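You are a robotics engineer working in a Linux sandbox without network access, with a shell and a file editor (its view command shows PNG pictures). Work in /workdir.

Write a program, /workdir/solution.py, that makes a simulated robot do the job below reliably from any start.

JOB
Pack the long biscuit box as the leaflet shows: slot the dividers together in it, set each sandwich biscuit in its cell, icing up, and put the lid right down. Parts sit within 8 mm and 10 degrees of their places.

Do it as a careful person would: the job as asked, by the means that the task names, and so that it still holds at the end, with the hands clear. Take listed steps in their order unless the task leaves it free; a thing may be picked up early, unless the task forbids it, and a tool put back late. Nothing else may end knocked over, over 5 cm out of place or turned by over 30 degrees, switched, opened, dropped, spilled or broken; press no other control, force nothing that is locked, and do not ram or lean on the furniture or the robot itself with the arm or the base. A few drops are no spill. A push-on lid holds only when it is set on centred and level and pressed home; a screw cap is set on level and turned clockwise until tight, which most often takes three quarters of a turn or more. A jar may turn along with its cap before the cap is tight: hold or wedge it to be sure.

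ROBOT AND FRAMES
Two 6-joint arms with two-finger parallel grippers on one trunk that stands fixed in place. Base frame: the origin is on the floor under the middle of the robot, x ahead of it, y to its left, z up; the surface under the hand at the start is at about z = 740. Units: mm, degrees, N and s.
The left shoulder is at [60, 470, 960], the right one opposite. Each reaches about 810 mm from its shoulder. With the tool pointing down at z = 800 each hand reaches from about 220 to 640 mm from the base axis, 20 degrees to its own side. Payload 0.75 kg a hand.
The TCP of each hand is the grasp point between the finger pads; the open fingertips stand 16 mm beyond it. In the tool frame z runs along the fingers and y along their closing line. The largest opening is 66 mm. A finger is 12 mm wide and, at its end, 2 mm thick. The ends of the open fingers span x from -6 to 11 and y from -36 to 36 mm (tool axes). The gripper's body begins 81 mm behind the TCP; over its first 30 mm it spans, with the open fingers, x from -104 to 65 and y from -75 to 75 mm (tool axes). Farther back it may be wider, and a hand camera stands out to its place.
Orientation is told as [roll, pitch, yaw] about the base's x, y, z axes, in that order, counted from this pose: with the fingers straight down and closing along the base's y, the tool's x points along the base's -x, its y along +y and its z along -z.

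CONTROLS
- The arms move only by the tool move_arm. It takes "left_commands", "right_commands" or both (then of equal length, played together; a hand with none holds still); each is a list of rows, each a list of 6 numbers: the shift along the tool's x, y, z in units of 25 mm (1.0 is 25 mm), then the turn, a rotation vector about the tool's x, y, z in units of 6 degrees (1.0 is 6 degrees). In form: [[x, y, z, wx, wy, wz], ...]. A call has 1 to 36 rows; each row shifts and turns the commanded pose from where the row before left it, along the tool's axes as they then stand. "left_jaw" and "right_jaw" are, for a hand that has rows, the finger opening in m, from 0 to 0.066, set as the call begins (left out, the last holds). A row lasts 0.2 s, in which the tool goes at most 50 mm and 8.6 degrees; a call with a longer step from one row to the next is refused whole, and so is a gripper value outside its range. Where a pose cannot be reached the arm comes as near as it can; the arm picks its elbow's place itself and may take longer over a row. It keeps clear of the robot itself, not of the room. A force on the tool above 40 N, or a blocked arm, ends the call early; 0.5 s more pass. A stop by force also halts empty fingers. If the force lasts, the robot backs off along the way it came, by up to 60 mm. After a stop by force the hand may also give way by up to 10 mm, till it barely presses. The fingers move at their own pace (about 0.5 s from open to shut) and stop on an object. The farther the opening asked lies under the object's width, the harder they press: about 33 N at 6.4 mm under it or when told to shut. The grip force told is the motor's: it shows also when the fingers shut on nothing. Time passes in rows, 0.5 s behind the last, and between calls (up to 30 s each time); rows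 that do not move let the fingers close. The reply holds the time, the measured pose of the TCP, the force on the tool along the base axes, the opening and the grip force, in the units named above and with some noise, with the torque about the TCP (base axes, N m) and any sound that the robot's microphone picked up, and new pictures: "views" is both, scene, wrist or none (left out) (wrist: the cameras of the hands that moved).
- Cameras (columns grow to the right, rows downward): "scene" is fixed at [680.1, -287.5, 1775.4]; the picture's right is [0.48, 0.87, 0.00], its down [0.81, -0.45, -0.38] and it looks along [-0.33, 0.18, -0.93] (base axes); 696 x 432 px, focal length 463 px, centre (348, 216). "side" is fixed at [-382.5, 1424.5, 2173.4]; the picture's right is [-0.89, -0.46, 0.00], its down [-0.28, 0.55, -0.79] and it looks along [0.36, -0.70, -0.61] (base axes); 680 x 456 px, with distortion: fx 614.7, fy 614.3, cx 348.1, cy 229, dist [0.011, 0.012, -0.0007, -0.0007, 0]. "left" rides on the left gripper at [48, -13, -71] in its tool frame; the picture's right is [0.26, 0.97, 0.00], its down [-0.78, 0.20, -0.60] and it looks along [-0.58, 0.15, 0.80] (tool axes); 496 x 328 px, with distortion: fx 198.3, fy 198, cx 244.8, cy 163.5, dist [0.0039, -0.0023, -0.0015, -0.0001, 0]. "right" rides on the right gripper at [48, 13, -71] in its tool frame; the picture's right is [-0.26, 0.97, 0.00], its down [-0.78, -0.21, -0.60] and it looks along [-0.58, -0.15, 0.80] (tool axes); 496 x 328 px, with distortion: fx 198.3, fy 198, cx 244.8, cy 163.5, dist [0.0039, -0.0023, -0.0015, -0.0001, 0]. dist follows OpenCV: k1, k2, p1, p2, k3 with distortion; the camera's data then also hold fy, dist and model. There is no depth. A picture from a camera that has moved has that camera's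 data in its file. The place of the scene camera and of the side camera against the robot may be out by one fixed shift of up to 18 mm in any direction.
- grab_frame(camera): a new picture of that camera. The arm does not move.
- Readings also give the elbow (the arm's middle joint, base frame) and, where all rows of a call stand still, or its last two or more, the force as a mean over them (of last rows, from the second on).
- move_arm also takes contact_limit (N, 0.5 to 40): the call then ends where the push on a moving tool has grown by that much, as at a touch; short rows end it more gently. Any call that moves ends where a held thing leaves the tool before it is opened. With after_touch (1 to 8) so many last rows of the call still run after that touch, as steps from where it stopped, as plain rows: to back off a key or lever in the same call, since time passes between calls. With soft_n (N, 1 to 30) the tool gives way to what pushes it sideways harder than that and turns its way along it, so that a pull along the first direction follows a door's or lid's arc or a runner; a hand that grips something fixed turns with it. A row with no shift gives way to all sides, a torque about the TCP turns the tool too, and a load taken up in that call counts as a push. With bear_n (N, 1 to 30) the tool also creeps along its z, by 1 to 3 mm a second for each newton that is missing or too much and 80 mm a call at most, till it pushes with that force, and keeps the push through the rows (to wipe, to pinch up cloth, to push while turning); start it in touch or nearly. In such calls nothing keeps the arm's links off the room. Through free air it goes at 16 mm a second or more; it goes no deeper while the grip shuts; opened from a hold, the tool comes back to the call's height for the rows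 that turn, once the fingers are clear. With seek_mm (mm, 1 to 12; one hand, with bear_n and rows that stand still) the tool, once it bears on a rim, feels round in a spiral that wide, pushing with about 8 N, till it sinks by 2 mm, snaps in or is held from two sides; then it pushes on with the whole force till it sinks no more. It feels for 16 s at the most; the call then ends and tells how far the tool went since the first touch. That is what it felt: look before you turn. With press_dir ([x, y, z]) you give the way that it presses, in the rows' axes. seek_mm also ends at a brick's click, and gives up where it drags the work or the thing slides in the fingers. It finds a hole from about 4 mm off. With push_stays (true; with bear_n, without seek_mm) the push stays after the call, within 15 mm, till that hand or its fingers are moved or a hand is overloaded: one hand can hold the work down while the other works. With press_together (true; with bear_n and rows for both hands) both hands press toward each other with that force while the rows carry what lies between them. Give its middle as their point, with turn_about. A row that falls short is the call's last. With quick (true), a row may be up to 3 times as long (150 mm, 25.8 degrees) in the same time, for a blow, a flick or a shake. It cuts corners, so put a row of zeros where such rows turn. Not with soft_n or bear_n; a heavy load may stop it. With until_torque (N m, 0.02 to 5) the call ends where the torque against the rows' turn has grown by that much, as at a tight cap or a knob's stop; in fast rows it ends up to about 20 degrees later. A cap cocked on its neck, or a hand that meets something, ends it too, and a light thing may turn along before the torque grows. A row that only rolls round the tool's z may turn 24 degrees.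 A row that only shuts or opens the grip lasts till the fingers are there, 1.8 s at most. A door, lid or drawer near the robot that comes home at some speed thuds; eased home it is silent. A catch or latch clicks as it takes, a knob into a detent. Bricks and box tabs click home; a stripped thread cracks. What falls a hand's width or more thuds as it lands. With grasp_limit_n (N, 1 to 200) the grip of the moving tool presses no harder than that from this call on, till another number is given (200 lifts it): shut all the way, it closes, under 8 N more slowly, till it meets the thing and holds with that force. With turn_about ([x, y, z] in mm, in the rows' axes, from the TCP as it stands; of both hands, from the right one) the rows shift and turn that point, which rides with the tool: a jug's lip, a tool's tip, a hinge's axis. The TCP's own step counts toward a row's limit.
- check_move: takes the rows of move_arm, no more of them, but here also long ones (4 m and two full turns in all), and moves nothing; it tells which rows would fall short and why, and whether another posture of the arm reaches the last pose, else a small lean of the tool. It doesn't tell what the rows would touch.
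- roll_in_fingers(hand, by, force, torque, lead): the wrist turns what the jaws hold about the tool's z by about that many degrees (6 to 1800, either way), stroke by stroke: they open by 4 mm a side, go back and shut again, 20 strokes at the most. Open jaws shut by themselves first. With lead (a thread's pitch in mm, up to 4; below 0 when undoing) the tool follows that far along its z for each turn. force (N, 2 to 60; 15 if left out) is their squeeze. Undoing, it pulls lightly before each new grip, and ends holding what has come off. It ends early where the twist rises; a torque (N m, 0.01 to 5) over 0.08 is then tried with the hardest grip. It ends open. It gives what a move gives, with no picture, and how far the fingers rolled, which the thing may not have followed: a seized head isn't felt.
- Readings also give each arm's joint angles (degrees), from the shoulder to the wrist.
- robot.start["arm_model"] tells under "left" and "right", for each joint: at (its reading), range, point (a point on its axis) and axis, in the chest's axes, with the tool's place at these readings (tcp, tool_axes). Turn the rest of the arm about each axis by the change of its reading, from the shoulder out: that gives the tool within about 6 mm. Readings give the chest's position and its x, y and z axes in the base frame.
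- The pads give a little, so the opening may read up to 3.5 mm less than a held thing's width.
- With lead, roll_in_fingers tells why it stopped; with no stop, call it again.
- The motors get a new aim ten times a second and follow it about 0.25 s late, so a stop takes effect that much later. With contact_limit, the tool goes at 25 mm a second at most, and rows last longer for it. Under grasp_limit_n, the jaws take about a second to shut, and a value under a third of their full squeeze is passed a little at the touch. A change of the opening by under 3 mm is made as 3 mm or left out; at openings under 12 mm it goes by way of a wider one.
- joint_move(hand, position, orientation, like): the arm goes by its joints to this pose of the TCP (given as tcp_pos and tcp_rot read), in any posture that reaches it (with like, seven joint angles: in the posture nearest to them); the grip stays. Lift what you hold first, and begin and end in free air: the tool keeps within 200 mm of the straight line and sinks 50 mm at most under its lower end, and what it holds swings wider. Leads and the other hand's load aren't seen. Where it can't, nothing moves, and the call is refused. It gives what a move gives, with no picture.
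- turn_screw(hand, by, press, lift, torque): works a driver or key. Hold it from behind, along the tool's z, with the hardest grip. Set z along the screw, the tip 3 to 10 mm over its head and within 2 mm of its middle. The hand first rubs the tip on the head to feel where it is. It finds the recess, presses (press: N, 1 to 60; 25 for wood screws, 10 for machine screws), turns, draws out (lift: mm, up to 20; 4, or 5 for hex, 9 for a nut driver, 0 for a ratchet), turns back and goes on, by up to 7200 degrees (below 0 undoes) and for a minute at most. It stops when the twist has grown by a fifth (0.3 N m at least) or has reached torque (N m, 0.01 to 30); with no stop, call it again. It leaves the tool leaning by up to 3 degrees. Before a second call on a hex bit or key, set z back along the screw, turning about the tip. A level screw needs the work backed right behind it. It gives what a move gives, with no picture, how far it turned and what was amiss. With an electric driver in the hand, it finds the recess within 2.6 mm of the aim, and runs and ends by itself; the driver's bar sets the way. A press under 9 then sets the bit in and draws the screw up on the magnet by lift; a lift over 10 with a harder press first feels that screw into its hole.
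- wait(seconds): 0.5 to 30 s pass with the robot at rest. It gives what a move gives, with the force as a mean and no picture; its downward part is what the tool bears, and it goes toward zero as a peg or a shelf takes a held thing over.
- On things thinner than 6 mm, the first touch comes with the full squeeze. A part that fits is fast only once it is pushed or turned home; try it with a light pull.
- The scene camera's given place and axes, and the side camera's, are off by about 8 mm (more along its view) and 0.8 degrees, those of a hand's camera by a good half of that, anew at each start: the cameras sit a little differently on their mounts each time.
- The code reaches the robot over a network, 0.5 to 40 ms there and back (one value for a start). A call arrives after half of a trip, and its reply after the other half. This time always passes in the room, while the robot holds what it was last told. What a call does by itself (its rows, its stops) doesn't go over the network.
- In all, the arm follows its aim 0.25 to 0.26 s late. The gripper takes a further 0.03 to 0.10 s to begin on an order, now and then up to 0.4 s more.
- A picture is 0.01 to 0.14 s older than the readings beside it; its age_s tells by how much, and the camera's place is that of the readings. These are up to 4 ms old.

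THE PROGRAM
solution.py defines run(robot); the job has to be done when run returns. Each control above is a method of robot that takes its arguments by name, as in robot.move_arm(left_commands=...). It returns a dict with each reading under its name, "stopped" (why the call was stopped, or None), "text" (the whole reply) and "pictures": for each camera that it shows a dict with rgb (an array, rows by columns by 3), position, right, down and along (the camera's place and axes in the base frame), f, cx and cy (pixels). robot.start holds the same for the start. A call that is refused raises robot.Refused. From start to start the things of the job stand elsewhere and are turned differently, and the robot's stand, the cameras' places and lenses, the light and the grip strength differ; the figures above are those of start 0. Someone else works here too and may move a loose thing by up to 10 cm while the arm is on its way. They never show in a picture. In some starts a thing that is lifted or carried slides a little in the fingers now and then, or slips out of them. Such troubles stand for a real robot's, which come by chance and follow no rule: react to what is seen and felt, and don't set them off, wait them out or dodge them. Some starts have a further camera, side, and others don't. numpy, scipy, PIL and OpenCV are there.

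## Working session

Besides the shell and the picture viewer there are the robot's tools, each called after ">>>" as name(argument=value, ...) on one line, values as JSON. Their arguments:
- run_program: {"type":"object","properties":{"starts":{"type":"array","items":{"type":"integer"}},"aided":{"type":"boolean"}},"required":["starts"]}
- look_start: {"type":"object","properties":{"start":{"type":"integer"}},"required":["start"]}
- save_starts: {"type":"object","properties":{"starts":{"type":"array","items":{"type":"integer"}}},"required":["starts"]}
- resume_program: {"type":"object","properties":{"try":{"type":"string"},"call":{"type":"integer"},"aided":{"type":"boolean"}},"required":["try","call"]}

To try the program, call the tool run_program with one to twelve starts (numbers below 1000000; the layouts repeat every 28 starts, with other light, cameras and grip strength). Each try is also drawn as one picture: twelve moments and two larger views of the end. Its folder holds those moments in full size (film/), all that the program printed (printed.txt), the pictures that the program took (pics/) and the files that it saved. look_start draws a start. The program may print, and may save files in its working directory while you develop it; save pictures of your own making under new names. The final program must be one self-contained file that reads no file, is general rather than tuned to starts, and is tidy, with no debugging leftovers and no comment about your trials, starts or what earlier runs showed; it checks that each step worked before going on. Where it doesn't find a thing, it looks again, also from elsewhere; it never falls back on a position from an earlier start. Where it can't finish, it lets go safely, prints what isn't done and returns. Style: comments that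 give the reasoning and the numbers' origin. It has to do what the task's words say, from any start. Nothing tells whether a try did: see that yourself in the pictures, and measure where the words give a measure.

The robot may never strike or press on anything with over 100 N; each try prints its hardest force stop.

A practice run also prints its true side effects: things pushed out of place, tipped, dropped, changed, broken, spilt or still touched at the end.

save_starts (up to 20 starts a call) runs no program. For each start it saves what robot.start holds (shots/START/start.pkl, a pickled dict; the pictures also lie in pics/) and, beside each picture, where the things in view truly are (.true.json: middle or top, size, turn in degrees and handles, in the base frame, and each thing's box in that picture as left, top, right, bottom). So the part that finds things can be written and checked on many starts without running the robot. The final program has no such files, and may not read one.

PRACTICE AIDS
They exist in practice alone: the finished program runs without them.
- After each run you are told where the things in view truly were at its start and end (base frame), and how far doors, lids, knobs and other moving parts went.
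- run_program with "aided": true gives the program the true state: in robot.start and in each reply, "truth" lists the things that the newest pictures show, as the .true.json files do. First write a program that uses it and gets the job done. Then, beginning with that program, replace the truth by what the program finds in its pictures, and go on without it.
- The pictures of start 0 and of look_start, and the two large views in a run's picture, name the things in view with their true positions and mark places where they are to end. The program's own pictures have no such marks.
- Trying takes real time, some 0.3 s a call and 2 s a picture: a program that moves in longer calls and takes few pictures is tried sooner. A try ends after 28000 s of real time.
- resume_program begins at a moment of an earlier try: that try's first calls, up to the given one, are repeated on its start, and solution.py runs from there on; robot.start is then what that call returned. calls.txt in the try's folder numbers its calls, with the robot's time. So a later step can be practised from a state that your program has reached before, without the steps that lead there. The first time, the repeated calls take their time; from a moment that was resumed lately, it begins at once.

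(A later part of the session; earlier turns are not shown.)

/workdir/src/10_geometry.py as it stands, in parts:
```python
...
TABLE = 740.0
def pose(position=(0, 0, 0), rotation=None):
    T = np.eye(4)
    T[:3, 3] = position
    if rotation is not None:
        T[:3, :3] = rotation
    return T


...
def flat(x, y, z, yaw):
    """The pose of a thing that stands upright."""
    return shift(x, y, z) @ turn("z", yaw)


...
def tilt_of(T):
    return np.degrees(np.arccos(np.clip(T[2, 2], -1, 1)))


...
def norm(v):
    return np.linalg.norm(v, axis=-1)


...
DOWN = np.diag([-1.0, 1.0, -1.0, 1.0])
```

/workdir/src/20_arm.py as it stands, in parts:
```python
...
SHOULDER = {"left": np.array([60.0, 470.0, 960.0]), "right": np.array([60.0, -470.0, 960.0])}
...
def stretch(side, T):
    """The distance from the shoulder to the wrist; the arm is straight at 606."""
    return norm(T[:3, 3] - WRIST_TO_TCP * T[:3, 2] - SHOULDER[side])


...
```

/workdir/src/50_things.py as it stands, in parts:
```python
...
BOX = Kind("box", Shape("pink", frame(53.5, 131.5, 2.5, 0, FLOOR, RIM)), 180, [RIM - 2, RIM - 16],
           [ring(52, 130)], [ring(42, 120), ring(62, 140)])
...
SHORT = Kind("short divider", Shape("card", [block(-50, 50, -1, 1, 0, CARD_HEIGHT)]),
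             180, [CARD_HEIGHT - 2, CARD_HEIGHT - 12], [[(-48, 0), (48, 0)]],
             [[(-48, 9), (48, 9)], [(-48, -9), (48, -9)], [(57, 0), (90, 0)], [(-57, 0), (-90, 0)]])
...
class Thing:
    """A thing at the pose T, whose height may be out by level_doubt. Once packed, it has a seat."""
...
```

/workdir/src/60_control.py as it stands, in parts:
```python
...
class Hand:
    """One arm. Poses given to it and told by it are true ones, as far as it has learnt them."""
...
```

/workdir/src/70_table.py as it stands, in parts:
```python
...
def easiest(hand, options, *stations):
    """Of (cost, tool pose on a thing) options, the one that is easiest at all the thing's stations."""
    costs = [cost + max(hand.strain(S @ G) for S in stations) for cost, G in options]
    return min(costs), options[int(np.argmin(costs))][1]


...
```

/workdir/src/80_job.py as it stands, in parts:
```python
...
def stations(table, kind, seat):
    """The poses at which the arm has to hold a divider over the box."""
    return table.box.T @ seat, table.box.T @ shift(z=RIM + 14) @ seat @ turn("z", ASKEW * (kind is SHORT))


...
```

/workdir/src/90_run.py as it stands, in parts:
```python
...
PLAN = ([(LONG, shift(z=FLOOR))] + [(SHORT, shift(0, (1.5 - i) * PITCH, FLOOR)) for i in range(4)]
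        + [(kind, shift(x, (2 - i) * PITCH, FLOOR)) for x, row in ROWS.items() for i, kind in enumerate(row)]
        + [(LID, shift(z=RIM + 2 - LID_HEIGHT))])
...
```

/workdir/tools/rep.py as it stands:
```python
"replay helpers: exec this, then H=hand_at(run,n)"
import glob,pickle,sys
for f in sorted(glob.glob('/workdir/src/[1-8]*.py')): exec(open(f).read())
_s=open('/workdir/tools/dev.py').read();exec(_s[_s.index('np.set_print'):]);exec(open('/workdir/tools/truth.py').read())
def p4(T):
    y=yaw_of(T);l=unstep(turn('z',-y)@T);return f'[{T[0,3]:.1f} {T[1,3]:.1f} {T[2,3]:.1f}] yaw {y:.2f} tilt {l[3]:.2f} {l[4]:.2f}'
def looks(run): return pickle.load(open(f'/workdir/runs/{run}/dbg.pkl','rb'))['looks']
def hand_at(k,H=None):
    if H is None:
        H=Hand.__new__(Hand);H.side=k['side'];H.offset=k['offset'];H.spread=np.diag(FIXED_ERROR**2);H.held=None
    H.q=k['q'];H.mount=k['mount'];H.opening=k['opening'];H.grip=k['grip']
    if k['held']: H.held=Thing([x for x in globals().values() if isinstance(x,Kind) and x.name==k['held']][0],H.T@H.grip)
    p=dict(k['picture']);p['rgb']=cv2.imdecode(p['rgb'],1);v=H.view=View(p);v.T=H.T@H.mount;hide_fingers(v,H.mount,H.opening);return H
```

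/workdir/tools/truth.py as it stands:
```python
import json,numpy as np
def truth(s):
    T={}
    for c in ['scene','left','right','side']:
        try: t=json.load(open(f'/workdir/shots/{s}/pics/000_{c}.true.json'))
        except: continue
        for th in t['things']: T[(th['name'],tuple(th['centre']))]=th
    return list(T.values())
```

```bash
cd /workdir && cat src/80_job.py src/90_run.py tools/debug.py tools/build.sh tools/sum.sh
```

```text
# ---------------------------------------------------------------------------------------------
# Checking what has been packed.
# ---------------------------------------------------------------------------------------------

# How far a part may be from its seat: sideways, in height, tilted and turned. These lie inside the
# job's 8 mm and 10 degrees by what a picture may err. The lid may have pushed the box along.
LIMITS = {LONG: (4, 3.5, 1.8, 2), SHORT: (5, 4, 5, 4.5), LID: (25, 4, 2, 8),
          HEART: (7.5, 5, 8, 9), FLOWER: (7.5, 5, 8, 9), ROUND: (7.5, 5, 8, 16)}


def faults(kind, seat, found):
    error = inv(seat) @ found
    return np.abs([norm(error[:2, 3]), error[2, 3], tilt_of(error), yaw_of(error)]) > LIMITS[kind]


def examine(table, hand, part):
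    """Where a packed part lies in the box; None if it doesn't show. The hand's last picture serves
    first. A fault is believed only when a second view shows one too."""
    seen = []
    for yaw in (None, 0, 50, -50):
        if yaw is None or (table.overlook(hand, part.T[:3, 3], 200, yaw) and (part.kind is LID or table.see(hand, table.box))):
            found = table.measure(hand, part)
            if found is not None:
                seen.append(found)
                if len(seen) == 2 or not faults(part.kind, part.seat, found).any():
                    break
    return seen[-1] if seen else None


def glance(table, hand, box=True):
    """Looks down past the opened fingers."""
    hand.set_jaw(OPEN)
    hand.look()
    if box and not table.see(hand, table.box):
        table.see_box(hand)


def confirm(table, hand, part):
    """Makes sure that a part sits in its seat. One that doesn't counts as loose again."""
    found = examine(table, hand, part)
    for _ in range(2):
        if part.kind is SHORT and found is not None and faults(SHORT, part.seat, found).tolist() == [0, 0, 0, 1]:
            square_up(table, part.seat)
            found = examine(table, table.right, part)
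    if found is None:
        table.forget(part)
        raise Trouble(f"the {part.kind.name} doesn't show in its place")
    if faults(part.kind, part.seat, found).any():
        part.T, part.seat, part.level_doubt = table.box.T @ found, None, 2.0
        raise Trouble(f"the {part.kind.name} doesn't sit right")
    if part.kind is SHORT:
        part.T = table.box.T @ part.seat @ turn("z", yaw_of(found))


# ---------------------------------------------------------------------------------------------
# The dividers.
# ---------------------------------------------------------------------------------------------

# The pads square up a card between them, so it can only slide and turn in its own plane.
CARD_PLAY = (3, 0.4, 3, 0.5, 2, 0.5)
CARD_OPENING = 20.0
ASKEW = 23.0
CARD_GRIPS = {LONG: [((lean / 15) ** 2, pinch(0, -100, CARD_HEIGHT - 8, 90, lean)) for lean in (0, 10, 20, 30)],
              SHORT: [((lean / 20) ** 2, pinch(-22 + lean / 6, 0, CARD_HEIGHT - 7, 0, lean)) for lean in range(0, 46, 5)]}


def stations(table, kind, seat):
    """The poses at which the arm has to hold a divider over the box."""
    return table.box.T @ seat, table.box.T @ shift(z=RIM + 14) @ seat @ turn("z", ASKEW * (kind is SHORT))


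def draw_box(table):
    """Draws the box 25 mm toward the right shoulder, by the long divider in it."""
    hand = table.right
    _, grip = easiest(hand, CARD_GRIPS[LONG], table.box.T @ shift(z=FLOOR))
    table.approach(hand, table.box, shift(z=FLOOR) @ grip, CARD_OPENING)
    hand.shut(200.0)
    way = (SHOULDER[hand.side] - table.box.T[:3, 3]) * (1, 1, 0)
    table.carry(hand, pose(25 * way / norm(way)) @ hand.T, pace=3, touching=True)
    hand.relax()
    hand.set_jaw(CARD_OPENING)
    table.rise(hand)
    table.see_box(hand)


def fetch_card(table, kind, seat):
    """The dividers stand on the mat to the right of the box, the short ones behind the long one."""
    hand = table.right
    for _ in range(5):
        if kind is SHORT and easiest(hand, CARD_GRIPS[kind], *stations(table, kind, seat))[0] > 6.5:
            draw_box(table)
    card = table.find(hand, kind, MAT, table.box.T[:2, 3] + (-30 if kind is LONG else 100, -330), 4)[0]
    # A divider is the same from either end.
    _, grip, card.T = cheapest((*easiest(hand, CARD_GRIPS[kind], T, *stations(table, kind, seat)), T)
                               for T in (card.T, card.T @ turn("z", 180)))
    table.take(hand, card, grip, CARD_OPENING, (0.3, 4.0))


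def insert_long(table, hand, seat):
    """The long divider has 1 mm of play all round, less than the arm's error over its length. So
    it is held near its right end, where the camera sees it, and its left end is dipped in first
    and slid into the corner, which then guides it."""
    def slanted(x, y, z, yaw, dip):
        return shift(x, y, z) @ about((0, -128, 0), turn("z", yaw) @ turn("x", -dip))

    # The fingers hide the far end, so against the box a picture tells little about the slant.
    play = np.multiply(CARD_PLAY, (1, 1, 1, 1, 0.1, 1))
    table.offer(hand, slanted(0, -8, RIM + 16, -1.5, 0), CARD_PLAY)
    table.put(hand, slanted(0, -8, RIM + 18, -1.5, 2), slanted(0, -8, RIM + 4, -1.5, 4.2), pace=4)
    table.put(hand, slanted(-1, -4, RIM + 4, 0, 4.2), slanted(-1, 1, RIM + 4, 0, 4.2), pace=2, touching=True)
    table.inspect(hand, play)
    table.put(hand, slanted(-1, 1.2, RIM + 7, -0.2, 4.2), slanted(-1, 1.2, RIM - 7, -0.2, 3), pace=2, touching=True)
    table.inspect(hand, play)
    # Drawn back, the far end is free of the wall, where its friction would have a long lever.
    table.put(hand, slanted(0, -1.5, RIM - 10, 0, 3), shift(0, -1, -1) @ seat, pace=3, touching=True)
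    if apply(inv(table.box.T) @ hand.held.T, (0, -100, 0))[2] > FLOOR + 4:
        raise Trouble("the long divider doesn't go down")
    return CARD_OPENING


def insert_short(table, hand, seat):
    """A short divider goes past the rim askew, which gives its ends 4 mm of room, and is then
    turned square, so that the walls centre it over the funnel of the long divider's slot."""
    y = seat[1, 3]
    table.offer(hand, flat(0, y, RIM + 14, ASKEW), CARD_PLAY)
    table.put(hand, flat(0, y, RIM + 3, ASKEW), pace=4)
    table.steady(hand, flat(0, y, RIM + 3, ASKEW), 1.5)
    table.put(hand, flat(0, y, RIM - 6, ASKEW), pace=3, touching=True)
    for _ in range(3):
        table.put(hand, flat(0, y, RIM - 8, 0), pace=10, touching=True)
        table.inspect(hand, CARD_PLAY)
        # The two slots meet 12 mm over the seat. The card sticks on the funnel, unless it is waggled.
        table.put(hand, shift(z=15) @ seat, pace=2.5, touching=True)
        table.steady(hand, shift(z=15) @ seat, 1.2)
        table.put(hand, *(shift(0, aside, z) @ seat for aside, z in ((0, 11), (-2, 9), (2, 7), (-2, 5), (0, 3))),
                  pace=1.5, touching=True)
        if (inv(table.box.T @ seat) @ hand.held.T)[2, 3] < 7:
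            table.put(hand, shift(z=-2) @ seat, pace=2.5, touching=True)
            return CARD_OPENING
    raise Trouble("the short divider doesn't go into its slot")


def square_up(table, seat):
    """A short divider can swivel in its slot. A pinch on its top edge, above the biscuits, sets it square."""
    hand = table.right
    _, grip = easiest(hand, CARD_GRIPS[SHORT], table.box.T @ seat)
    tips = apply(grip, WEDGE[:4])[:, 2].min()
    table.approach(hand, table.box, shift(z=CARD_HEIGHT - 4 - tips) @ seat @ grip, 26.0)
    hand.shut(GENTLE)
    hand.set_jaw(14.0)
    table.rise(hand)
    glance(table, hand)


# ---------------------------------------------------------------------------------------------
# The biscuits.
# ---------------------------------------------------------------------------------------------

# Where the pads find two faces opposite each other: x, y and the tool's yaw.
HOLDS = {HEART: [(x, y, yaw + half) for half in (0, 180) for x, y, yaw in ((6.6, 0, 0), (2, -3.8, 44), (2, 3.8, -44))],
         FLOWER: [(0, 0, yaw) for yaw in range(30, 360, 60)],
         ROUND: [(0, 0, yaw) for yaw in range(0, 360, 15)]}
# Well under the 7 N that dent baked goods.
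GENTLE = 3.0
BISCUIT_PLAY = (3, 2, 2, 2, 3, 5)


def fall(kind, grip, cell):
    """How far over the floor a biscuit has to be let go, for the opened fingers to clear the walls."""
    edges = np.vstack([WEDGE[:4] + part * (WEDGE[4:] - WEDGE[:4]) for part in np.linspace(0, 0.7, 35)])
    points = apply(grip, np.vstack([on_finger(edges, side, breadth(kind, grip) + 3) for side in (1, -1)]))
    top = np.where((np.abs(apply(cell, points)[:, :2]) > (50, 126)).any(axis=1), RIM - FLOOR, CARD_HEIGHT)
    return np.max(top - points[:, 2], where=(np.abs(points[:, :2]) > 23.8).any(axis=1), initial=0.0)


def biscuit_grips(kind, cell=None):
    options = []
    for (x, y, yaw), lean in itertools.product(HOLDS[kind], range(0, 36, 7)):
        grip = pinch(x, y, BISCUIT_HEIGHT - 4, yaw, lean)
        options.append(((lean / 20) ** 2 + (0 if cell is None else (fall(kind, grip, cell) / 7) ** 2), grip))
    return options


def take_biscuit(table, hand, biscuit, grip):
    width = breadth(biscuit.kind, grip)
    opening = width + 17
    if over(table.box, biscuit.T):
        # In a cell the fingers have just room, and only near the top.
        place, opening = inv(table.box.T) @ biscuit.T, width + 5
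        grip = shift(z=np.clip(fall(biscuit.kind, grip, place) + FLOOR - place[2, 3], 0, 4)) @ grip
    # A biscuit is soft, and gives by up to 8 mm.
    table.take(hand, biscuit, grip, opening, (width - 13, width + 4), GENTLE)


def take_stock(table):
    """Finds the biscuits on the tray to the left. They stand alike, so the hearts tell how all face."""
    hearts = table.find(table.left, HEART, TRAY, SPOTS["left"][0], 4)
    table.front = np.median([yaw_of(heart.T) for heart in hearts])
    for yaw in (None, 0, 55, -55):
        wanted = {kind: sum(k is kind for k, _ in PLAN) - len(table.loose(kind)) for kind in BISCUITS}
        middle = np.mean([thing.T[:2, 3] for kind in BISCUITS for thing in table.loose(kind)], axis=0)
        if any(wanted.values()) and (yaw is None or table.overlook(table.left, (*middle, TABLE), 270, yaw)):
            for kind, most in wanted.items():
                table.spot(table.left, kind, TRAY, middle, most)


def hand_over(table, biscuit, taker, options, goal):
    """Where no arm reaches both the biscuit and its cell, the other one sets it down half way."""
    giver = table.left if taker is table.right else table.right
    if table.spots is None:
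        table.spots = table.clearing()
    spots = []
    for x, y, room in table.spots:
        S = shift(x, y, TABLE)
        # 40 mm are room for the open fingers beside a wall.
        if not any(over(thing, S, 40) if thing.kind in (BOX, LID) else apart(thing.T, S) < 62
                   for thing in table.things if thing is not biscuit and thing.seat is None):
            far = max(norm(S[:2, 3] - shoulder[:2]) for shoulder in SHOULDER.values())
            spots.append(((max(32 - room, 0) / 4) ** 2 + (max(far - 530, 0) / 30) ** 2 + (max(265 - x, 0) / 12) ** 2, S))
    gives, takes = ([option for option in grips if np.isfinite(hand.strain(T @ option[1]))] or grips
                    for hand, grips, T in ((giver, biscuit_grips(biscuit.kind), biscuit.T), (taker, options, goal)))
    plans = [(np.inf, None, None)]
    for cost, spot in sorted(spots, key=lambda spot: spot[0])[:12:3]:
        for rest in (spot @ turn("z", yaw) for yaw in range(-180, 180, 30)):
            giving, grip = easiest(giver, gives, biscuit.T, rest)
            plans.append((cost + giving + easiest(taker, takes, rest, goal)[0], grip, rest))
    _, grip, rest = cheapest(plans)
    if grip is None:
        table.spots = None
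        raise Trouble("there is no room on the table to hand a biscuit over")
    take_biscuit(table, giver, biscuit, grip)
    table.set_down(giver, rest, BISCUIT_PLAY)


def fetch_biscuit(table, kind, cell):
    if table.front is None:
        take_stock(table)
    loose = table.find(table.left, kind, TRAY, SPOTS["left"][0])
    loose = [thing for thing in loose if over(table.box, thing.T)] or loose
    options, goal = biscuit_grips(kind, cell), table.box.T @ cell
    plans = [(*easiest(hand, options, thing.T, goal), hand, thing) for hand in table.hands for thing in loose]
    # Other things being equal, the biscuits that the right arm can reach are kept for its cells.
    cost, grip, hand, biscuit = min(plans, key=lambda plan: plan[0] - plan[3].T[1, 3] / 300)
    if cost > 7:
        hand = min(table.hands, key=lambda hand: easiest(hand, options, goal)[0])
        biscuit = max(loose, key=lambda thing: apart(thing.T, pose(SHOULDER[hand.side])))
        hand_over(table, biscuit, hand, options, goal)
        _, grip = easiest(hand, options, biscuit.T, goal)
    take_biscuit(table, hand, biscuit, grip)


def insert_biscuit(table, hand, cell):
    kind, above = hand.held.kind, shift(z=RIM) @ cell
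    table.offer(hand, shift(z=10) @ above, BISCUIT_PLAY)
    table.put(hand, above, pace=3)
    table.steady(hand, above, 1.2)
    table.put(hand, shift(z=fall(kind, inv(hand.grip), cell) + 0.5) @ cell, pace=4, touching=True)
    return breadth(kind, inv(hand.grip)) + 3


# ---------------------------------------------------------------------------------------------
# The lid.
# ---------------------------------------------------------------------------------------------

LID_PLAY = (4, 2, 3, 1.5, 3, 2)
# The bow is 46 mm long and 30 wide. It is best held by its ends, else by two of its corners.
LID_GRIPS = [(cost + (lean / 25) ** 2, pinch(0, 0, LID_HEIGHT + 7 + lean / 15, yaw, lean))
             for yaw, cost in ((0, 0), (33, 2), (-33, 2)) for lean in range(0, 49, 4)]


def fetch_lid(table, kind, seat):
    if not table.loose(LID) and LID not in table.lost:
        # A last look at everything, before it is covered.
        table.see_box(table.right)
        for part in table.packed():
            confirm(table, table.right, part)
    lid = table.find(table.right, LID, TABLE, table.box.T[:2, 3] + (150, 0))[0]

    def take(*places):
        cost, grip, hand, goal = cheapest((*easiest(hand, LID_GRIPS, lid.T, table.box.T @ place), hand, table.box.T @ place)
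                                          for hand in table.hands for place in places)
        return cost, hand, goal, lambda: table.take(hand, lid, grip, OPEN, (38, 60), 25.0)

    if take(seat)[0] > 4 and not over(table.box, lid.T):
        # A grip that reaches so far is a poor one for fitting the lid: it is laid across the box first.
        _, hand, rest, do = take(*(flat(0, 0, RIM, yaw) for yaw in (-55, -40, -25, 25, 40, 55)))
        do()
        table.set_down(hand, rest, LID_PLAY)
    take(seat)[3]()


def insert_lid(table, hand, seat):
    """The lid has 1.5 mm of play, so one corner is hooked over the box's corner first and drawn
    against it; the rest then comes down square."""
    def hooked(out, z, slant):
        return shift(-out, -out, z) @ about((-57, -135, 0), turn("x", 1.7 * slant) @ turn("y", -4 * slant))

    table.offer(hand, hooked(5, RIM + 12, 0), LID_PLAY)
    table.put(hand, hooked(5, RIM + 12, 1), hooked(5, RIM + 2, 1), pace=3)
    table.inspect(hand, LID_PLAY)
    table.put(hand, hooked(5, RIM + 5, 1), hooked(5, RIM - 6, 1), pace=2.5, touching=True)
    table.put(hand, hooked(-2.5, RIM - 6, 1), pace=2, touching=True)
    table.put(hand, hooked(-1.5, RIM - 8, 0), pace=2, touching=True)
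    # Aimed 6 mm too deep, the soft arm presses it home with some 6 N.
    table.put(hand, shift(z=-6) @ seat, pace=2, touching=True)
    if faults(LID, seat, table.inspect(hand, LID_PLAY, box=False))[1:3].any():
        raise Trouble("the lid doesn't go down")
    return OPEN


# ---------------------------------------------------------------------------------------------
# The job.
# ---------------------------------------------------------------------------------------------

# The leaflet's steps, as parts and their seats in the box: the long divider, the short ones, the
# back row of biscuits and the front row, each from the left, and the lid.
ROWS = {26: (HEART, FLOWER, ROUND, HEART, FLOWER), -26: (FLOWER, HEART, ROUND, FLOWER, HEART)}
PLAN = ([(LONG, shift(z=FLOOR))] + [(SHORT, shift(0, (1.5 - i) * PITCH, FLOOR)) for i in range(4)]
        + [(kind, shift(x, (2 - i) * PITCH, FLOOR)) for x, row in ROWS.items() for i, kind in enumerate(row)]
        + [(LID, shift(z=RIM + 2 - LID_HEIGHT))])
WAYS = {LONG: (fetch_card, insert_long), SHORT: (fetch_card, insert_short), LID: (fetch_lid, insert_lid),
        **{kind: (fetch_biscuit, insert_biscuit) for kind in BISCUITS}}


def undone(table):
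    return [(kind, seat) for kind, seat in PLAN if not any(part.seat is seat for part in table.packed())]


def pack(table, kind, seat):
    """One step of the leaflet. After a failed attempt the part may still be in a hand."""
    fetch, insert = WAYS[kind]
    if not table.holder():
        fetch(table, kind, seat)
    hand = table.holder()
    part = hand.held
    opening = insert(table, hand, seat)
    part.seat, part.level_doubt = seat, 0.5
    table.let_go(hand, opening, table.box.T @ seat)
    glance(table, hand, box=kind is not LID)
    # The fingers may have swivelled a short divider beside a biscuit's cell.
    beside = [card for card in table.packed() if kind in BISCUITS and card.kind is SHORT and apart(card.seat, seat) < PITCH]
    for checked in [part] + beside:
        confirm(table, hand, checked)


def put_back(table):
    """Sets what a hand holds down where it came from."""
    hand = table.holder()
    if hand:
        table.set_down(hand, hand.source, BISCUIT_PLAY)


def run(robot):
    table = Table(robot)
    troubles = in_a_row = 0
    while undone(table) and in_a_row < 6 and troubles < 20:
        try:
            # After two failures a new grip may help, but a divider wouldn't stand up again.
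            if in_a_row in (2, 4) and undone(table)[0][0] not in CARD_GRIPS:
                put_back(table)
            if table.box is None:
                table.get_bearings()
            pack(table, *undone(table)[0])
            in_a_row = 0
        except (Trouble, robot.Refused) as trouble:
            print(f"Trouble: {trouble}.")
            troubles, in_a_row = troubles + 1, in_a_row + 1
    for finish in (put_back, lambda table: table.park(table.right), lambda table: table.park(table.left)):
        try:
            finish(table)
        except (Trouble, robot.Refused) as trouble:
            print(f"Trouble: {trouble}.")
    left_out = ", ".join(kind.name for kind, _ in undone(table))
    print(f"Not done. Still to be packed: {left_out}." if left_out else "The box is packed and its lid is down.")

# ---- debug ----
import pickle, os, sys, time
np.set_printoptions(suppress=True,precision=2,linewidth=200)
_fit=fit_outline;DBG=dict(n=0,tag='',ims={},on=True)
def _draw(view,placed,others,label,sc=1.5):
    im=cv2.resize((255*(view.rgb[...,::-1]/255)**.8).astype(np.uint8),None,fx=sc,fy=sc,interpolation=cv2.INTER_CUBIC)
    for i,(s,T) in enumerate(placed):
        p,t=s.outline(view,T,others+placed[:i]+placed[i+1:])
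        if not len(p): continue
        px,out=normals(view,T,p,t);off,cl=find_edges(view,s.colour,px,out,2)
        for (u,v),o,c in zip(px,off,cl): cv2.circle(im,(int((u+.5)*sc),int((v+.5)*sc)),1,(0,255,0) if c>.25 and abs(o)<1 else (255,0,0),-1)
    im=im[::-1,::-1].copy();cv2.putText(im,label,(4,18),0,.55,(0,255,255),1);return im
_LOG=open('log.txt','w');_robot=[None]
def log(*a): print(*a,file=_LOG,flush=True)
def fit_outline(view,place,sigma,others=lambda x:[],reaches=(12,6,3,2),start=None):
    f=_fit(view,place,sigma,others,reaches,start);pl=place(f.x)
    if pl[0][0].colour!='dark':
        DBG['n']+=1;name=[k.name for k in globals().values() if isinstance(k,Kind) and k.shape is pl[0][0]]
        label=f"{DBG['n']} {sys._getframe(1).f_code.co_name} {name[0] if name else ''} m{f.matched} s{f.share:.2f}"
        log('   fit',label,'pic',DBG.get('pic'),'' if len(f.x)==10 else f.x)
        DBG['ims'][DBG['n']]=cv2.imencode('.jpg',_draw(view,pl,others(f.x),label),[1,85])[1]
    return f
_look=Hand.look
def look(self):
    v=_look(self);DBG['pic']=DBG.get('pic',0)+1
    DBG.setdefault('looks',[]).append(dict(side=self.side,q=self.q,offset=self.offset,mount=self.mount,opening=self.opening,grip=self.grip,held=self.held and self.held.kind.name,time=self.reply.get('time'),
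        picture={k:(cv2.imencode('.png',np.asarray(x,np.uint8))[1] if k=='rgb' else x) for k,x in self.reply['pictures'][self.side].items()}))
    log(f"look {DBG['pic']} {self.side} t={self.reply.get('time')} open {self.opening}",p4(self.T@shift(z=TIP)@DOWN));return v
Hand.look=look
_loc=Hand.locate
def locate(self,thing,*a,**k):
    r=_loc(self,thing,*a,**k)
    if r: log('      ->',thing.kind.name,p4(thing.T),'off',self.offset)
    return r
Hand.locate=locate
_play=Hand.play
def play(self,*a,**k):
    r=_play(self,*a,**k)
    if not r: log('PLAY STOPPED',self.reply['stopped'],[l for l in self.reply['text'].split('\n') if 'reach' in l])
    s=[l for l in self.reply['text'].split('\n') if any(w in l for w in('sound','heard','thud','click','crack'))]
    if s: log('SOUND',self.reply['time'],s)
    return r
Hand.play=play
_move=Hand.move
def move(self,*goals,**k):
    q0,T0,lag=self.q,self.T,np.c_[self.sag,TRAIL];r=_move(self,*goals,**k);g=goals[-1]
    DBG.setdefault('moves',[]).append(dict(side=self.side,q0=q0,q=self.q,aim=self.aim,want=joints(self.side,g)-self.offset,lag=lag,k=k,T0=T0,T=self.T,goal=g,held=self.held and self.held.kind.name,by=sys._getframe(1).f_code.co_name))
    tip=lambda T:apply(T,(0,0,TIP))
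    log('      mv',self.side[0],'by',tip(g)-tip(T0),'err',tip(self.T)-tip(g),'str',round(stretch(self.side,g)),'sag',self.sag);return r
Hand.move=move
_shut=Hand.shut
def shut(self,*a,**k):
    _shut(self,*a,**k);log('shut',self.side,self.opening,self.reply[self.side+'_grip_force'],p4(self.T@shift(z=TIP)@DOWN))
Hand.shut=shut
_insp=Table.inspect
def inspect(self,hand,*a,**k):
    r=_insp(self,hand,*a,**k);log('   IN BOX',hand.held.kind.name,p4(r));return r
Table.inspect=inspect
_meas=Table.measure
def measure(self,hand,part,*a,**k):
    r=_meas(self,hand,part,*a,**k);log('   MEASURED',part.kind.name,None if r is None else p4(inv(part.seat)@r));return r
Table.measure=measure
_ti=Trouble.__init__
def ti(self,*a): log('TROUBLE',*a);_ti(self,*a)
Trouble.__init__=ti
def p4(T):
    y=yaw_of(T);l=unstep(turn('z',-y)@T);return f'[{T[0,3]:.1f} {T[1,3]:.1f} {T[2,3]:.1f}] yaw {y:.2f} tilt {l[3]:.2f} {l[4]:.2f}'
_run=run
def run(robot):
    try: _run(robot)
    except Exception:
        import traceback;log(traceback.format_exc());print(traceback.format_exc()[-600:])
    finally: pickle.dump(DBG,open('dbg.pkl','wb'))
#!/bin/bash
# build.sh [extra files...] : concatenates the library and the given files into solution.py
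cd /workdir; cat "$@" > solution.py; python3 -m py_compile solution.py && wc -l solution.py
#!/bin/bash
# sum.sh run... : condensed log
for r in "$@"; do echo "== $r"; grep 'IN BOX\|MEASURED\|TROUBLE\|SOUND\|STOPPED\|^shut\|Error' /workdir/runs/$r/log.txt | cut -c1-110 | sed 's/ divider//; s/ biscuit//; s/   IN BOX/IN/; s/   MEASURED/=>/; s/^shut \([a-z]\)[a-z]* \([0-9.]* [0-9.]*\).*/shut \1 \2/; s/ yaw//; s/ tilt//'; done
```

```bash
cd /workdir && cat tools/t26.py; cat tools/mock.py; tools/build.sh src/*.py tools/debug.py
```

```text
exec(open('/workdir/tools/rep.py').read())
exec(open('/workdir/src/90_run.py').read())
H=Hand.__new__(Hand);H.side='right'
class Tb: pass
for s in range(28):
    b=[t for t in truth(s) if t['name']=='long biscuit box'][0];tb=Tb();out=[]
    for dy in (0,12,-13):
        tb.box=Thing(BOX,flat(*b['centre'][:2],TABLE,b['yaw']+90)@shift(y=dy))
        c,g=easiest(H,CARD_GRIPS[SHORT],*stations(tb,SHORT,PLAN[1][1]));out.append('%.1f lean %.0f str %.0f'%(c,tilt_of(g@DOWN),max(stretch('right',S@g) for S in stations(tb,SHORT,PLAN[1][1]))))
    print(s,np.round(b['centre'][:2]),out)
"""Kinematic stand-in: python3 tools/mock.py start [seed]; runs solution.py in /workdir/runs/mock<start>"""
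import sys,os,pickle,time
start=int(sys.argv[1]);seed=int(sys.argv[2]) if len(sys.argv)>2 else 0
src=open('/workdir/solution.py').read();exec(open('/workdir/tools/truth.py').read())
d=f'/workdir/runs/mock{start}';os.makedirs(d,exist_ok=True);os.chdir(d)
G={'__name__':'sol'};exec(compile(src,'solution.py','exec'),G);globals().update({k:v for k,v in G.items() if not k.startswith('__')})
rng=np.random.default_rng(seed+start)
COL=dict(pink=(220,135,150),card=(225,225,215),rose=(230,145,172),green=(130,185,150),lilac=(165,140,205),dark=(30,28,27),wood=(180,133,85),gold=(200,155,80),blue=(100,135,160),tray=(190,183,165),bake=(150,100,50),floor=(110,90,80))
class O:
    def __init__(s,kind,T): s.kind,s.T=kind,T
def sol(colour,solids): return (colour,solids,Shape('x',solids,spacing=500).planes)
class Mock:
    class Refused(Exception): pass
    def __init__(s):
        st=pickle.load(open(f'/workdir/shots/{start}/start.pkl','rb'));T=truth(start);s.st=st;s.t=0;s.calls=0;s.pics=0
        s.obj=[]
        for t in T:
            k={'long biscuit box':BOX,'long divider':LONG,'short divider':SHORT}.get(t['name']) or {'h':HEART,'f':FLOWER,'r':ROUND}[t['name'][0]]
            s.obj.append(O(k,flat(*t['centre'][:2],t['foot_top_z'][0],t['yaw']+(0 if k is SHORT else 90))))
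        s.box=[o for o in s.obj if o.kind is BOX][0];b=s.box.T
        import json;l=json.load(open('/workdir/tools/lids.json'))[str(start%28)];s.obj.append(O(LID,flat(max(l[0],b[0,3]+140),l[1],TABLE,0)))
        sh=[o.T for o in s.obj if o.kind is SHORT];s.mat=flat(*np.mean([x[:2,3] for x in sh],0),TABLE,wrap(yaw_of(sh[0]),180))
        bi=[o.T for o in s.obj if o.kind in(HEART,FLOWER,ROUND)];s.tray=flat(*np.mean([x[:2,3] for x in bi],0),TABLE,yaw_of(bi[0]))
        s.edge=b[0,3]-130
        s.solids={}
        for k in(BOX,LID,LONG,SHORT):
            s.solids[k]=[(k.shape.colour,[k.shape.corners[8*i:8*i+8] for i in range(len(k.shape.corners)//8)],k.shape.planes)]
        s.solids[BOX].append(sol('gold',[block(-51,51,-129,129,0,FLOOR)]))
        s.solids[LID].append(sol('card',[block(-57.3,57.3,-7.5,7.5,18,19),block(-18,18,-26,26,19,30),block(-15,15,-23,23,19,33)]))
        for k in(HEART,FLOWER,ROUND): s.solids[k]=[sol('bake',[k.shape.corners*(.8,.8,.97)])]
        s.static=[(s.mat,sol('blue',[block(-200,70,-140,140,0,6)])),(s.tray,sol('tray',[block(-130,155,-105,105,0,4)]))]
        s.a={}
        for side in('left','right'):
            R=pose(st[side+'_tcp_pos'],Rotation.from_euler('xyz',st[side+'_tcp_rot'],degrees=True).as_matrix())@DOWN;v=View(st['pictures'][side]);nom=inv(R)@v.T
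            s.a[side]=dict(cmd=R,q=joints(side,R),off=rng.normal(size=6)*FIXED_ERROR*.7,nom=nom,mount=nom@step(rng.normal(size=6)*(3,3,3,.3,.3,.3)),jaw=66.,held=None,rays=v.rays(np.stack(np.meshgrid(np.arange(992)/2-.25,np.arange(656)/2-.25),-1)).astype(np.float32),v=v)
        s.start=s.reply();s.start['pictures']=st['pictures'];s.start['left_joint angles']=s.start['right_joint angles']=[0]*7;s.hook=None
    def true(s,side): a=s.a[side];return forward(side,a['q']+a['off']+VARYING_ERROR*np.sin(a['q']/25))
    def reply(s,text='',stopped=None):
        r=dict(time=round(s.t,1),text=text,stopped=stopped,pictures={})
        for side,a in s.a.items():
            T=forward(side,a['q']);r[side+'_tcp_pos']=T[:3,3].round(1).tolist();r[side+'_tcp_rot']=Rotation.from_matrix((T@DOWN)[:3,:3]).as_euler('xyz',degrees=True).round(1).tolist();r[side+'_opening']=a['jaw'];r[side+'_grip_force']=5.;r[side+'_contact_force']=[0,0,0]
        return r
    def render(s,side):
        s.pics+=1;a=s.a[side];v=a['v'];H=s.true(side);C=H@a['mount'];rays=a['rays'];w=rays@C[:3,:3].T.astype(np.float32)
        z=((TABLE-C[2,3])/np.minimum(w[...,2],-1e-3)).astype(np.float32);im=np.where((C[0,3]+z*w[...,0]>s.edge)[...,None],np.float32(COL['wood']),np.float32(COL['floor']))
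        items=s.static+[(o.T,p) for o in s.obj for p in s.solids[o.kind]]+[(H,sol('dark',[on_finger(p,k,a['jaw']) for p in(WEDGE,KNUCKLE) for k in(1,-1)]))]
        for T,(col,solids,planes) in items:
            U=inv(C)@T;eye=inv(U)[:3,3]
            for pts,pl in zip(solids,planes):
                P=apply(U,pts)
                if P[:,2].max()<2: continue
                P[:,2]=np.maximum(P[:,2],2);px=v.project(P)*2;lo=np.clip(px.min(0)-8,0,(992,656)).astype(int);hi=np.clip(px.max(0)+8,0,(992,656)).astype(int)
                if (hi<=lo).any(): continue
                sl=np.s_[lo[1]:hi[1],lo[0]:hi[0]];rate=rays[sl]@(pl[:,:3]@U[:3,:3].T).T.astype(np.float32);rate[rate==0]=1e-9
                t=(-(pl[:,:3]@eye+pl[:,3])).astype(np.float32)/rate;e=np.where(rate<0,t,-1e9);k=e.argmax(-1);e=e.max(-1);hit=(e<np.where(rate>0,t,1e9).min(-1))&(e>0)&(e<z[sl])
                z[sl][hit]=e[hit];im[sl][hit]=np.float32(COL[col])*(.75+.25*np.abs((pl[:,:3]@T[:3,:3].T)[:,2]))[k[hit]][:,None]
        for o in s.obj:
            if o.kind in(HEART,FLOWER,ROUND):
                P=apply(inv(C)@o.T,o.kind.shape.points)
                if P[:,2].min()<10 or o.T[:3,2]@(C[:3,3]-o.T[:3,3])<25: continue
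                m=np.zeros(z.shape,np.uint8);cv2.fillPoly(m,[((v.project(P)*2+.5)*8).astype(np.int32)],1,shift=3);m=cv2.erode(m,np.ones((2,2),np.uint8))>0
                U=inv(C)@o.T;dz=(U[:3,2]@apply(U,(0,0,BISCUIT_HEIGHT)))/(rays[m]@U[:3,2]);ok=dz<z[m]+.5;mm=m.copy();mm[m]=ok;im[mm]=COL[o.kind.shape.colour];z[mm]=dz[ok]
        im=cv2.GaussianBlur(cv2.resize(im,(496,328),interpolation=cv2.INTER_AREA),(0,0),.5)+rng.normal(size=(328,496,3))*2
        N=forward(side,a['q'])@a['nom'];p=dict(s.st['pictures'][side]);p.update(rgb=im.clip(0,255).astype(np.uint8),position=N[:3,3],right=N[:3,0],down=N[:3,1],along=N[:3,2]);return p
    def joint_move(s,hand,position,orientation,like=None):
        a=s.a[hand];a['cmd']=pose(position)@DOWN;a['q']=joints(hand,a['cmd'])-SAG*.5;return s.reply()
    def wait(s,seconds): s.t+=seconds;return s.reply()
    def grab_frame(s,camera): return dict(pictures={camera:s.render(camera) if camera in s.a else s.st['pictures'][camera]})
    def drop(s,a):
        o=a['held'];a['held']=None;r=inv(s.box.T)@o.T;inside=(np.abs(r[:2,3])<(52,130)).all() and o is not s.box
        z=TABLE+(((RIM-16.5 if abs(yaw_of(r))<5 else RIM) if o.kind is LID else FLOOR) if inside else 4*(np.abs(apply(inv(s.tray),o.T[:3,3])[:2]-(12,0))<(142,105)).all())
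        if o.T[2,3]-z>14 or o.T[2,3]-z<-7: print('MOCK release',o.kind.name,'from',round(o.T[2,3]-z,1))
        o.T=flat(o.T[0,3],o.T[1,3],z,yaw_of(o.T))
    def move_arm(s,views=None,**k):
        s.calls+=1;text=''
        for side,a in s.a.items():
            rows=k.get(side+'_commands')
            if not rows: continue
            assert 1<=len(rows)<=36
            if side+'_jaw' in k:
                j=k[side+'_jaw']*1000;assert 0<=j<=66.001;H=s.true(side)
                if a['held'] and j>a['jaw']: s.drop(a)
                if not a['held'] and j<a['jaw']:
                    for o in s.obj:
                        U=inv(o.T)@H;pts=apply(U,[(1.7,y,TIP-3) for y in np.arange(-a['jaw']/2,a['jaw']/2,.25)]);ins=np.zeros(len(pts),bool)
                        for pl in (o.kind.shape.planes if o.kind is not LID else s.solids[LID][1][2][2:]): ins|=((pts@pl[:,:3].T+pl[:,3])<0).all(1)
                        if ins.any() and ins.sum()*.25>j:
                            mid=pts[ins].mean(0);G=inv(U)
                            if o.kind in(LONG,SHORT,BOX): G=about((1.7,0,TIP-3),turn('z',-wrap(np.degrees(np.arctan2(G[1,0],G[0,0])),90)))@G
                            G=shift(y=-apply(G,mid)[1])@G;a['held']=o;a['grip']=G;j=ins.sum()*.25-1;break
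                if not a['held'] or j>=a['jaw'] or 'grip' in a: a['jaw']=j if j>0 or not a['held'] else a['jaw']
            for n,row in enumerate(rows):
                r=np.array(row)*(25,25,25,6,6,6)
                if norm(r[:3])>50 or norm(r[3:])>8.6: raise s.Refused('row too long')
                a['cmd']=a['cmd']@step(r);aim=joints(side,a['cmd']);s.t+=.2
                if stretch(side,a['cmd'])>605.5 or (aim<JOINT_RANGE[:,0]).any() or (aim>JOINT_RANGE[:,1]).any() or np.abs(aim-a['q']).max()>60:
                    text='out of reach';print('MOCK out of reach',side,aim,a['q']);a['cmd']=forward(side,a['q']);break
                ld=np.ones(6);ld[1]=apart(a['cmd'],pose(SHOULDER[side]))/480;w=ld*TRAIL*np.abs(1+.2*rng.normal(size=6));a['q']=np.clip(a['q'],aim-SAG*ld-w,aim-SAG*ld+w)
                H=s.true(side)
                if a['held'] and a['held'].kind is LID and (H@a['grip'])[2,3]<TABLE+17.9 and apart(H,s.box.T)<30:
                    U=shift(z=TABLE+17.9-(H@a['grip'])[2,3])@H;a['q']=a['q']+joints(side,U)-joints(side,H);H=s.true(side)
                if a['held']:
                    o=a['held'];old=o.T;o.T=H@a['grip']
                    if o is s.box:
                        for p in s.obj:
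                            if p is not o and (np.abs((inv(old)@p.T)[:2,3])<(52,130)).all(): p.T=o.T@inv(old)@p.T
                low=apply(H,[(0,0,TIP),(65,75,-81),(65,-75,-81),(-104,75,-81),(-104,-75,-81)])[:,2]
                if low[0]<TABLE or low[1:].min()<TABLE+RIM: print('MOCK low',side,low)
                if norm(s.true('left')[:3,3]-s.true('right')[:3,3])<200 and s.calls>2: print('MOCK hands close')
            s.t+=.5
        if s.hook: s.hook(s)
        r=s.reply(text)
        if views: r['pictures']={side:s.render(side) for side in s.a if k.get(side+'_commands')}
        return r
m=Mock();t0=time.time()
if len(sys.argv)>3: exec(open(sys.argv[3]).read())
G['run'](m)
B=inv(m.box.T);out=[]
for o in m.obj:
    r=B@o.T
    if o is not m.box: out.append(f"{o.kind.name[:2]}({r[0,3]:.0f},{r[1,3]:.0f},{wrap(yaw_of(r),o.kind.period or 1e-6):.0f})" if (np.abs(r[:2,3])<(52,130)).all() else o.kind.name[:2]+'-')
print(f'mock {start}: t={m.t:.0f} calls={m.calls} pics={m.pics} real={time.time()-t0:.0f}',' '.join(out))
1562 solution.py
```

```bash
cd /workdir && (python3 tools/mock.py 1 > /tmp/m1.txt 2>&1 & python3 tools/mock.py 17 > /tmp/m17.txt 2>&1; wait); tail -n 20 /tmp/m1.txt /tmp/m17.txt; python3 tools/t26.py
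```

```text
==> /tmp/m1.txt <==
The box is packed and its lid is down.
mock 1: t=602 calls=376 pics=81 real=38 lo(0,-1,-0) sh(-0,25,-0) sh(0,-26,-0) sh(1,-78,-0) sh(-1,77,-0) he(-26,51,-0) fl(27,52,-0) ro(27,-1,0) he(26,103,1) fl(-27,-53,0) fl(-27,104,0) he(26,-53,-0) ro(-25,-2,-0) fl(27,-105,-0) he(-27,-104,1) li(-0,-0,-0)

==> /tmp/m17.txt <==
Trouble: the right arm can't reach [413.  76. 822.].
Trouble: the right arm can't reach [413.  76. 822.].
Trouble: the right arm can't reach [413.  76. 822.].
Trouble: the right arm can't reach [413.  76. 822.].
Trouble: the right arm can't reach [413.  76. 822.].
Trouble: the right arm can't reach [413.  76. 822.].
Not done. Still to be packed: short divider, short divider, short divider, short divider, heart, flower, round biscuit, heart, flower, flower, heart, round biscuit, flower, heart, lid.
mock 17: t=196 calls=122 pics=30 real=14 lo(-14,-22,0) sh- sh- sh- sh- he- fl- ro- he- fl- fl- he- ro- fl- he- li-
0 [ 369. -132.] ['0.1 lean 0 str 515', '0.1 lean 0 str 525', '0.1 lean 0 str 503']
1 [410. -16.] ['1.2 lean 20 str 553', '1.5 lean 20 str 561', '0.8 lean 15 str 556']
2 [365. -78.] ['0.5 lean 5 str 559', '1.1 lean 10 str 566', '0.2 lean 0 str 551']
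3 [ 392. -104.] ['0.0 lean 0 str 542', '0.1 lean 0 str 551', '0.0 lean 0 str 531']
4 [445. -66.] ['2.8 lean 20 str 577', 'inf lean 0 str 621', '1.8 lean 20 str 565']
5 [ 469. -163.] ['0.1 lean 0 str 550', '0.1 lean 5 str 547', '0.0 lean 0 str 540']
6 [ 365. -124.] ['0.1 lean 0 str 522', '0.1 lean 0 str 533', '0.1 lean 0 str 510']
7 [ 379. -155.] ['0.0 lean 0 str 485', '0.0 lean 0 str 493', '0.0 lean 0 str 475']
8 [372. -60.] ['0.2 lean 5 str 553', '0.4 lean 10 str 554', '0.1 lean 5 str 543']
9 [ 473. -119.] ['1.2 lean 15 str 564', '1.9 lean 20 str 566', '0.8 lean 10 str 562']
10 [ 375. -110.] ['0.1 lean 0 str 542', '0.2 lean 5 str 548', '0.1 lean 0 str 530']
11 [ 492. -148.] ['0.3 lean 10 str 544', '0.4 lean 10 str 553', '0.1 lean 5 str 549']
12 [ 381. -140.] ['0.0 lean 0 str 501', '0.0 lean 0 str 511', '0.0 lean 0 str 492']
13 [ 371. -177.] ['0.0 lean 0 str 460', '0.0 lean 0 str 468', '0.0 lean 0 str 452']
14 [374.   8.] ['4.3 lean 35 str 567', 'inf lean 0 str 633', '2.7 lean 25 str 568']
15 [ 359. -172.] ['0.0 lean 0 str 460', '0.0 lean 0 str 469', '0.0 lean 0 str 451']
16 [ 429. -136.] ['0.0 lean 0 str 545', '0.1 lean 5 str 544', '0.0 lean 0 str 534']
17 [430.   6.] ['inf lean 0 str 658', 'inf lean 0 str 669', 'inf lean 0 str 647']
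18 [438. -24.] ['inf lean 0 str 636', 'inf lean 0 str 646', '4.4 lean 35 str 568']
19 [ 332. -125.] ['0.0 lean 0 str 493', '0.0 lean 0 str 503', '0.0 lean 0 str 481']
20 [ 391. -104.] ['0.0 lean 0 str 533', '0.0 lean 0 str 542', '0.0 lean 0 str 524']
21 [440. -85.] ['0.8 lean 15 str 554', '1.2 lean 15 str 564', '0.4 lean 10 str 553']
22 [360. -50.] ['0.6 lean 10 str 558', '1.2 lean 15 str 562', '0.3 lean 5 str 554']
23 [ 426. -170.] ['0.0 lean 0 str 524', '0.0 lean 0 str 534', '0.0 lean 0 str 513']
24 [428. -60.] ['0.7 lean 15 str 550', '0.9 lean 15 str 559', '0.4 lean 10 str 552']
25 [ 357. -115.] ['0.0 lean 0 str 518', '0.1 lean 0 str 529', '0.0 lean 0 str 507']
26 [ 411. -118.] ['0.3 lean 5 str 555', '0.8 lean 10 str 561', '0.1 lean 0 str 549']
27 [ 361. -107.] ['0.0 lean 0 str 526', '0.0 lean 0 str 536', '0.0 lean 0 str 515']
```

```bash
cd /workdir && cat > tools/t27.py <<'E'
exec(open('/workdir/tools/rep.py').read())
exec(open('/workdir/src/90_run.py').read())
H=Hand.__new__(Hand);H.side='right'
class Tb: pass
for s in (4,14,17,18,1,9):
    b=[t for t in truth(s) if t['name']=='long biscuit box'][0];tb=Tb()
    print(s,np.round(b['centre'][:2]),b['yaw']+90)
    for dyaw in (0,8,15):
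      out=[]
      for d in (0,10,20,30,40,50,60):
        B=flat(*b['centre'][:2],TABLE,b['yaw']+90+dyaw);way=(SHOULDER['right']-B[:3,3])*(1,1,0)
        tb.box=Thing(BOX,pose(d*way/norm(way))@B)
        c,g=easiest(H,CARD_GRIPS[SHORT],*stations(tb,SHORT,PLAN[1][1]));out.append('%.1f/%.0f/%.0f'%(c,tilt_of(g@DOWN),max(stretch('right',S@g) for S in stations(tb,SHORT,PLAN[1][1]))))
      print('  ',dyaw,out)
E
python3 tools/t27.py
```

```text
4 [445. -66.] -6.0
   0 ['2.8/20/577', '2.0/20/567', '1.3/15/565', '0.9/15/555', '0.5/10/554', '0.2/5/552', '0.1/0/551']
   8 ['1.5/20/561', '1.0/15/561', '0.7/10/561', '0.4/10/551', '0.2/5/552', '0.1/5/542', '0.0/0/543']
   15 ['0.9/15/557', '0.6/10/559', '0.3/10/550', '0.2/5/552', '0.1/5/542', '0.0/0/545', '0.0/0/535']
14 [374.   8.] 6.0
   0 ['4.3/35/567', '2.8/25/570', '2.0/20/568', '1.4/15/566', '0.9/15/556', '0.5/10/555', '0.2/5/554']
   8 ['2.2/20/571', '1.5/20/561', '1.1/15/561', '0.7/15/551', '0.4/10/552', '0.2/5/553', '0.1/5/543']
   15 ['1.3/20/556', '0.9/15/558', '0.6/15/548', '0.3/10/551', '0.2/5/553', '0.1/5/543', '0.0/0/546']
17 [430.   6.] -3.0
   0 ['inf/0/658', 'inf/0/648', 'inf/0/638', 'inf/0/629', 'inf/0/619', '2.9/20/578', '2.0/20/568']
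   8 ['inf/0/650', 'inf/0/640', '4.4/35/568', '3.0/25/573', '2.2/20/571', '1.6/20/561', '1.1/15/561']
   15 ['4.3/35/568', '3.3/30/567', '2.5/25/566', '1.9/20/566', '1.3/20/557', '0.9/15/558', '0.6/10/559']
18 [438. -24.] -1.0
   0 ['inf/0/636', 'inf/0/626', '3.0/25/573', '2.2/20/570', '1.6/20/561', '1.0/15/559', '0.6/10/558']
   8 ['3.1/25/574', '2.3/25/564', '1.7/20/564', '1.2/15/564', '0.8/15/554', '0.5/10/555', '0.3/5/556']
   15 ['2.0/25/558', '1.4/20/559', '1.0/15/561', '0.7/15/551', '0.4/10/553', '0.3/5/556', '0.1/5/546']
1 [410. -16.] 19.0
   0 ['1.2/20/553', '0.8/15/555', '0.5/10/558', '0.3/10/548', '0.1/5/551', '0.1/5/541', '0.0/0/545']
   8 ['0.6/15/550', '0.4/10/554', '0.3/10/545', '0.1/5/549', '0.1/5/539', '0.0/0/545', '0.0/0/535']
   15 ['0.4/10/553', '0.3/10/543', '0.1/5/549', '0.1/5/539', '0.0/0/546', '0.0/0/537', '0.0/0/527']
9 [ 473. -119.] -9.0
   0 ['1.2/15/564', '0.8/15/554', '0.4/10/553', '0.2/5/552', '0.1/5/542', '0.0/0/542', '0.0/0/532']
   8 ['0.7/10/560', '0.3/10/550', '0.2/5/552', '0.1/5/542', '0.0/0/543', '0.0/0/533', '0.0/0/524']
   15 ['0.3/10/549', '0.1/5/552', '0.1/5/542', '0.0/0/545', '0.0/0/535', '0.0/0/525', '0.0/0/515']
```

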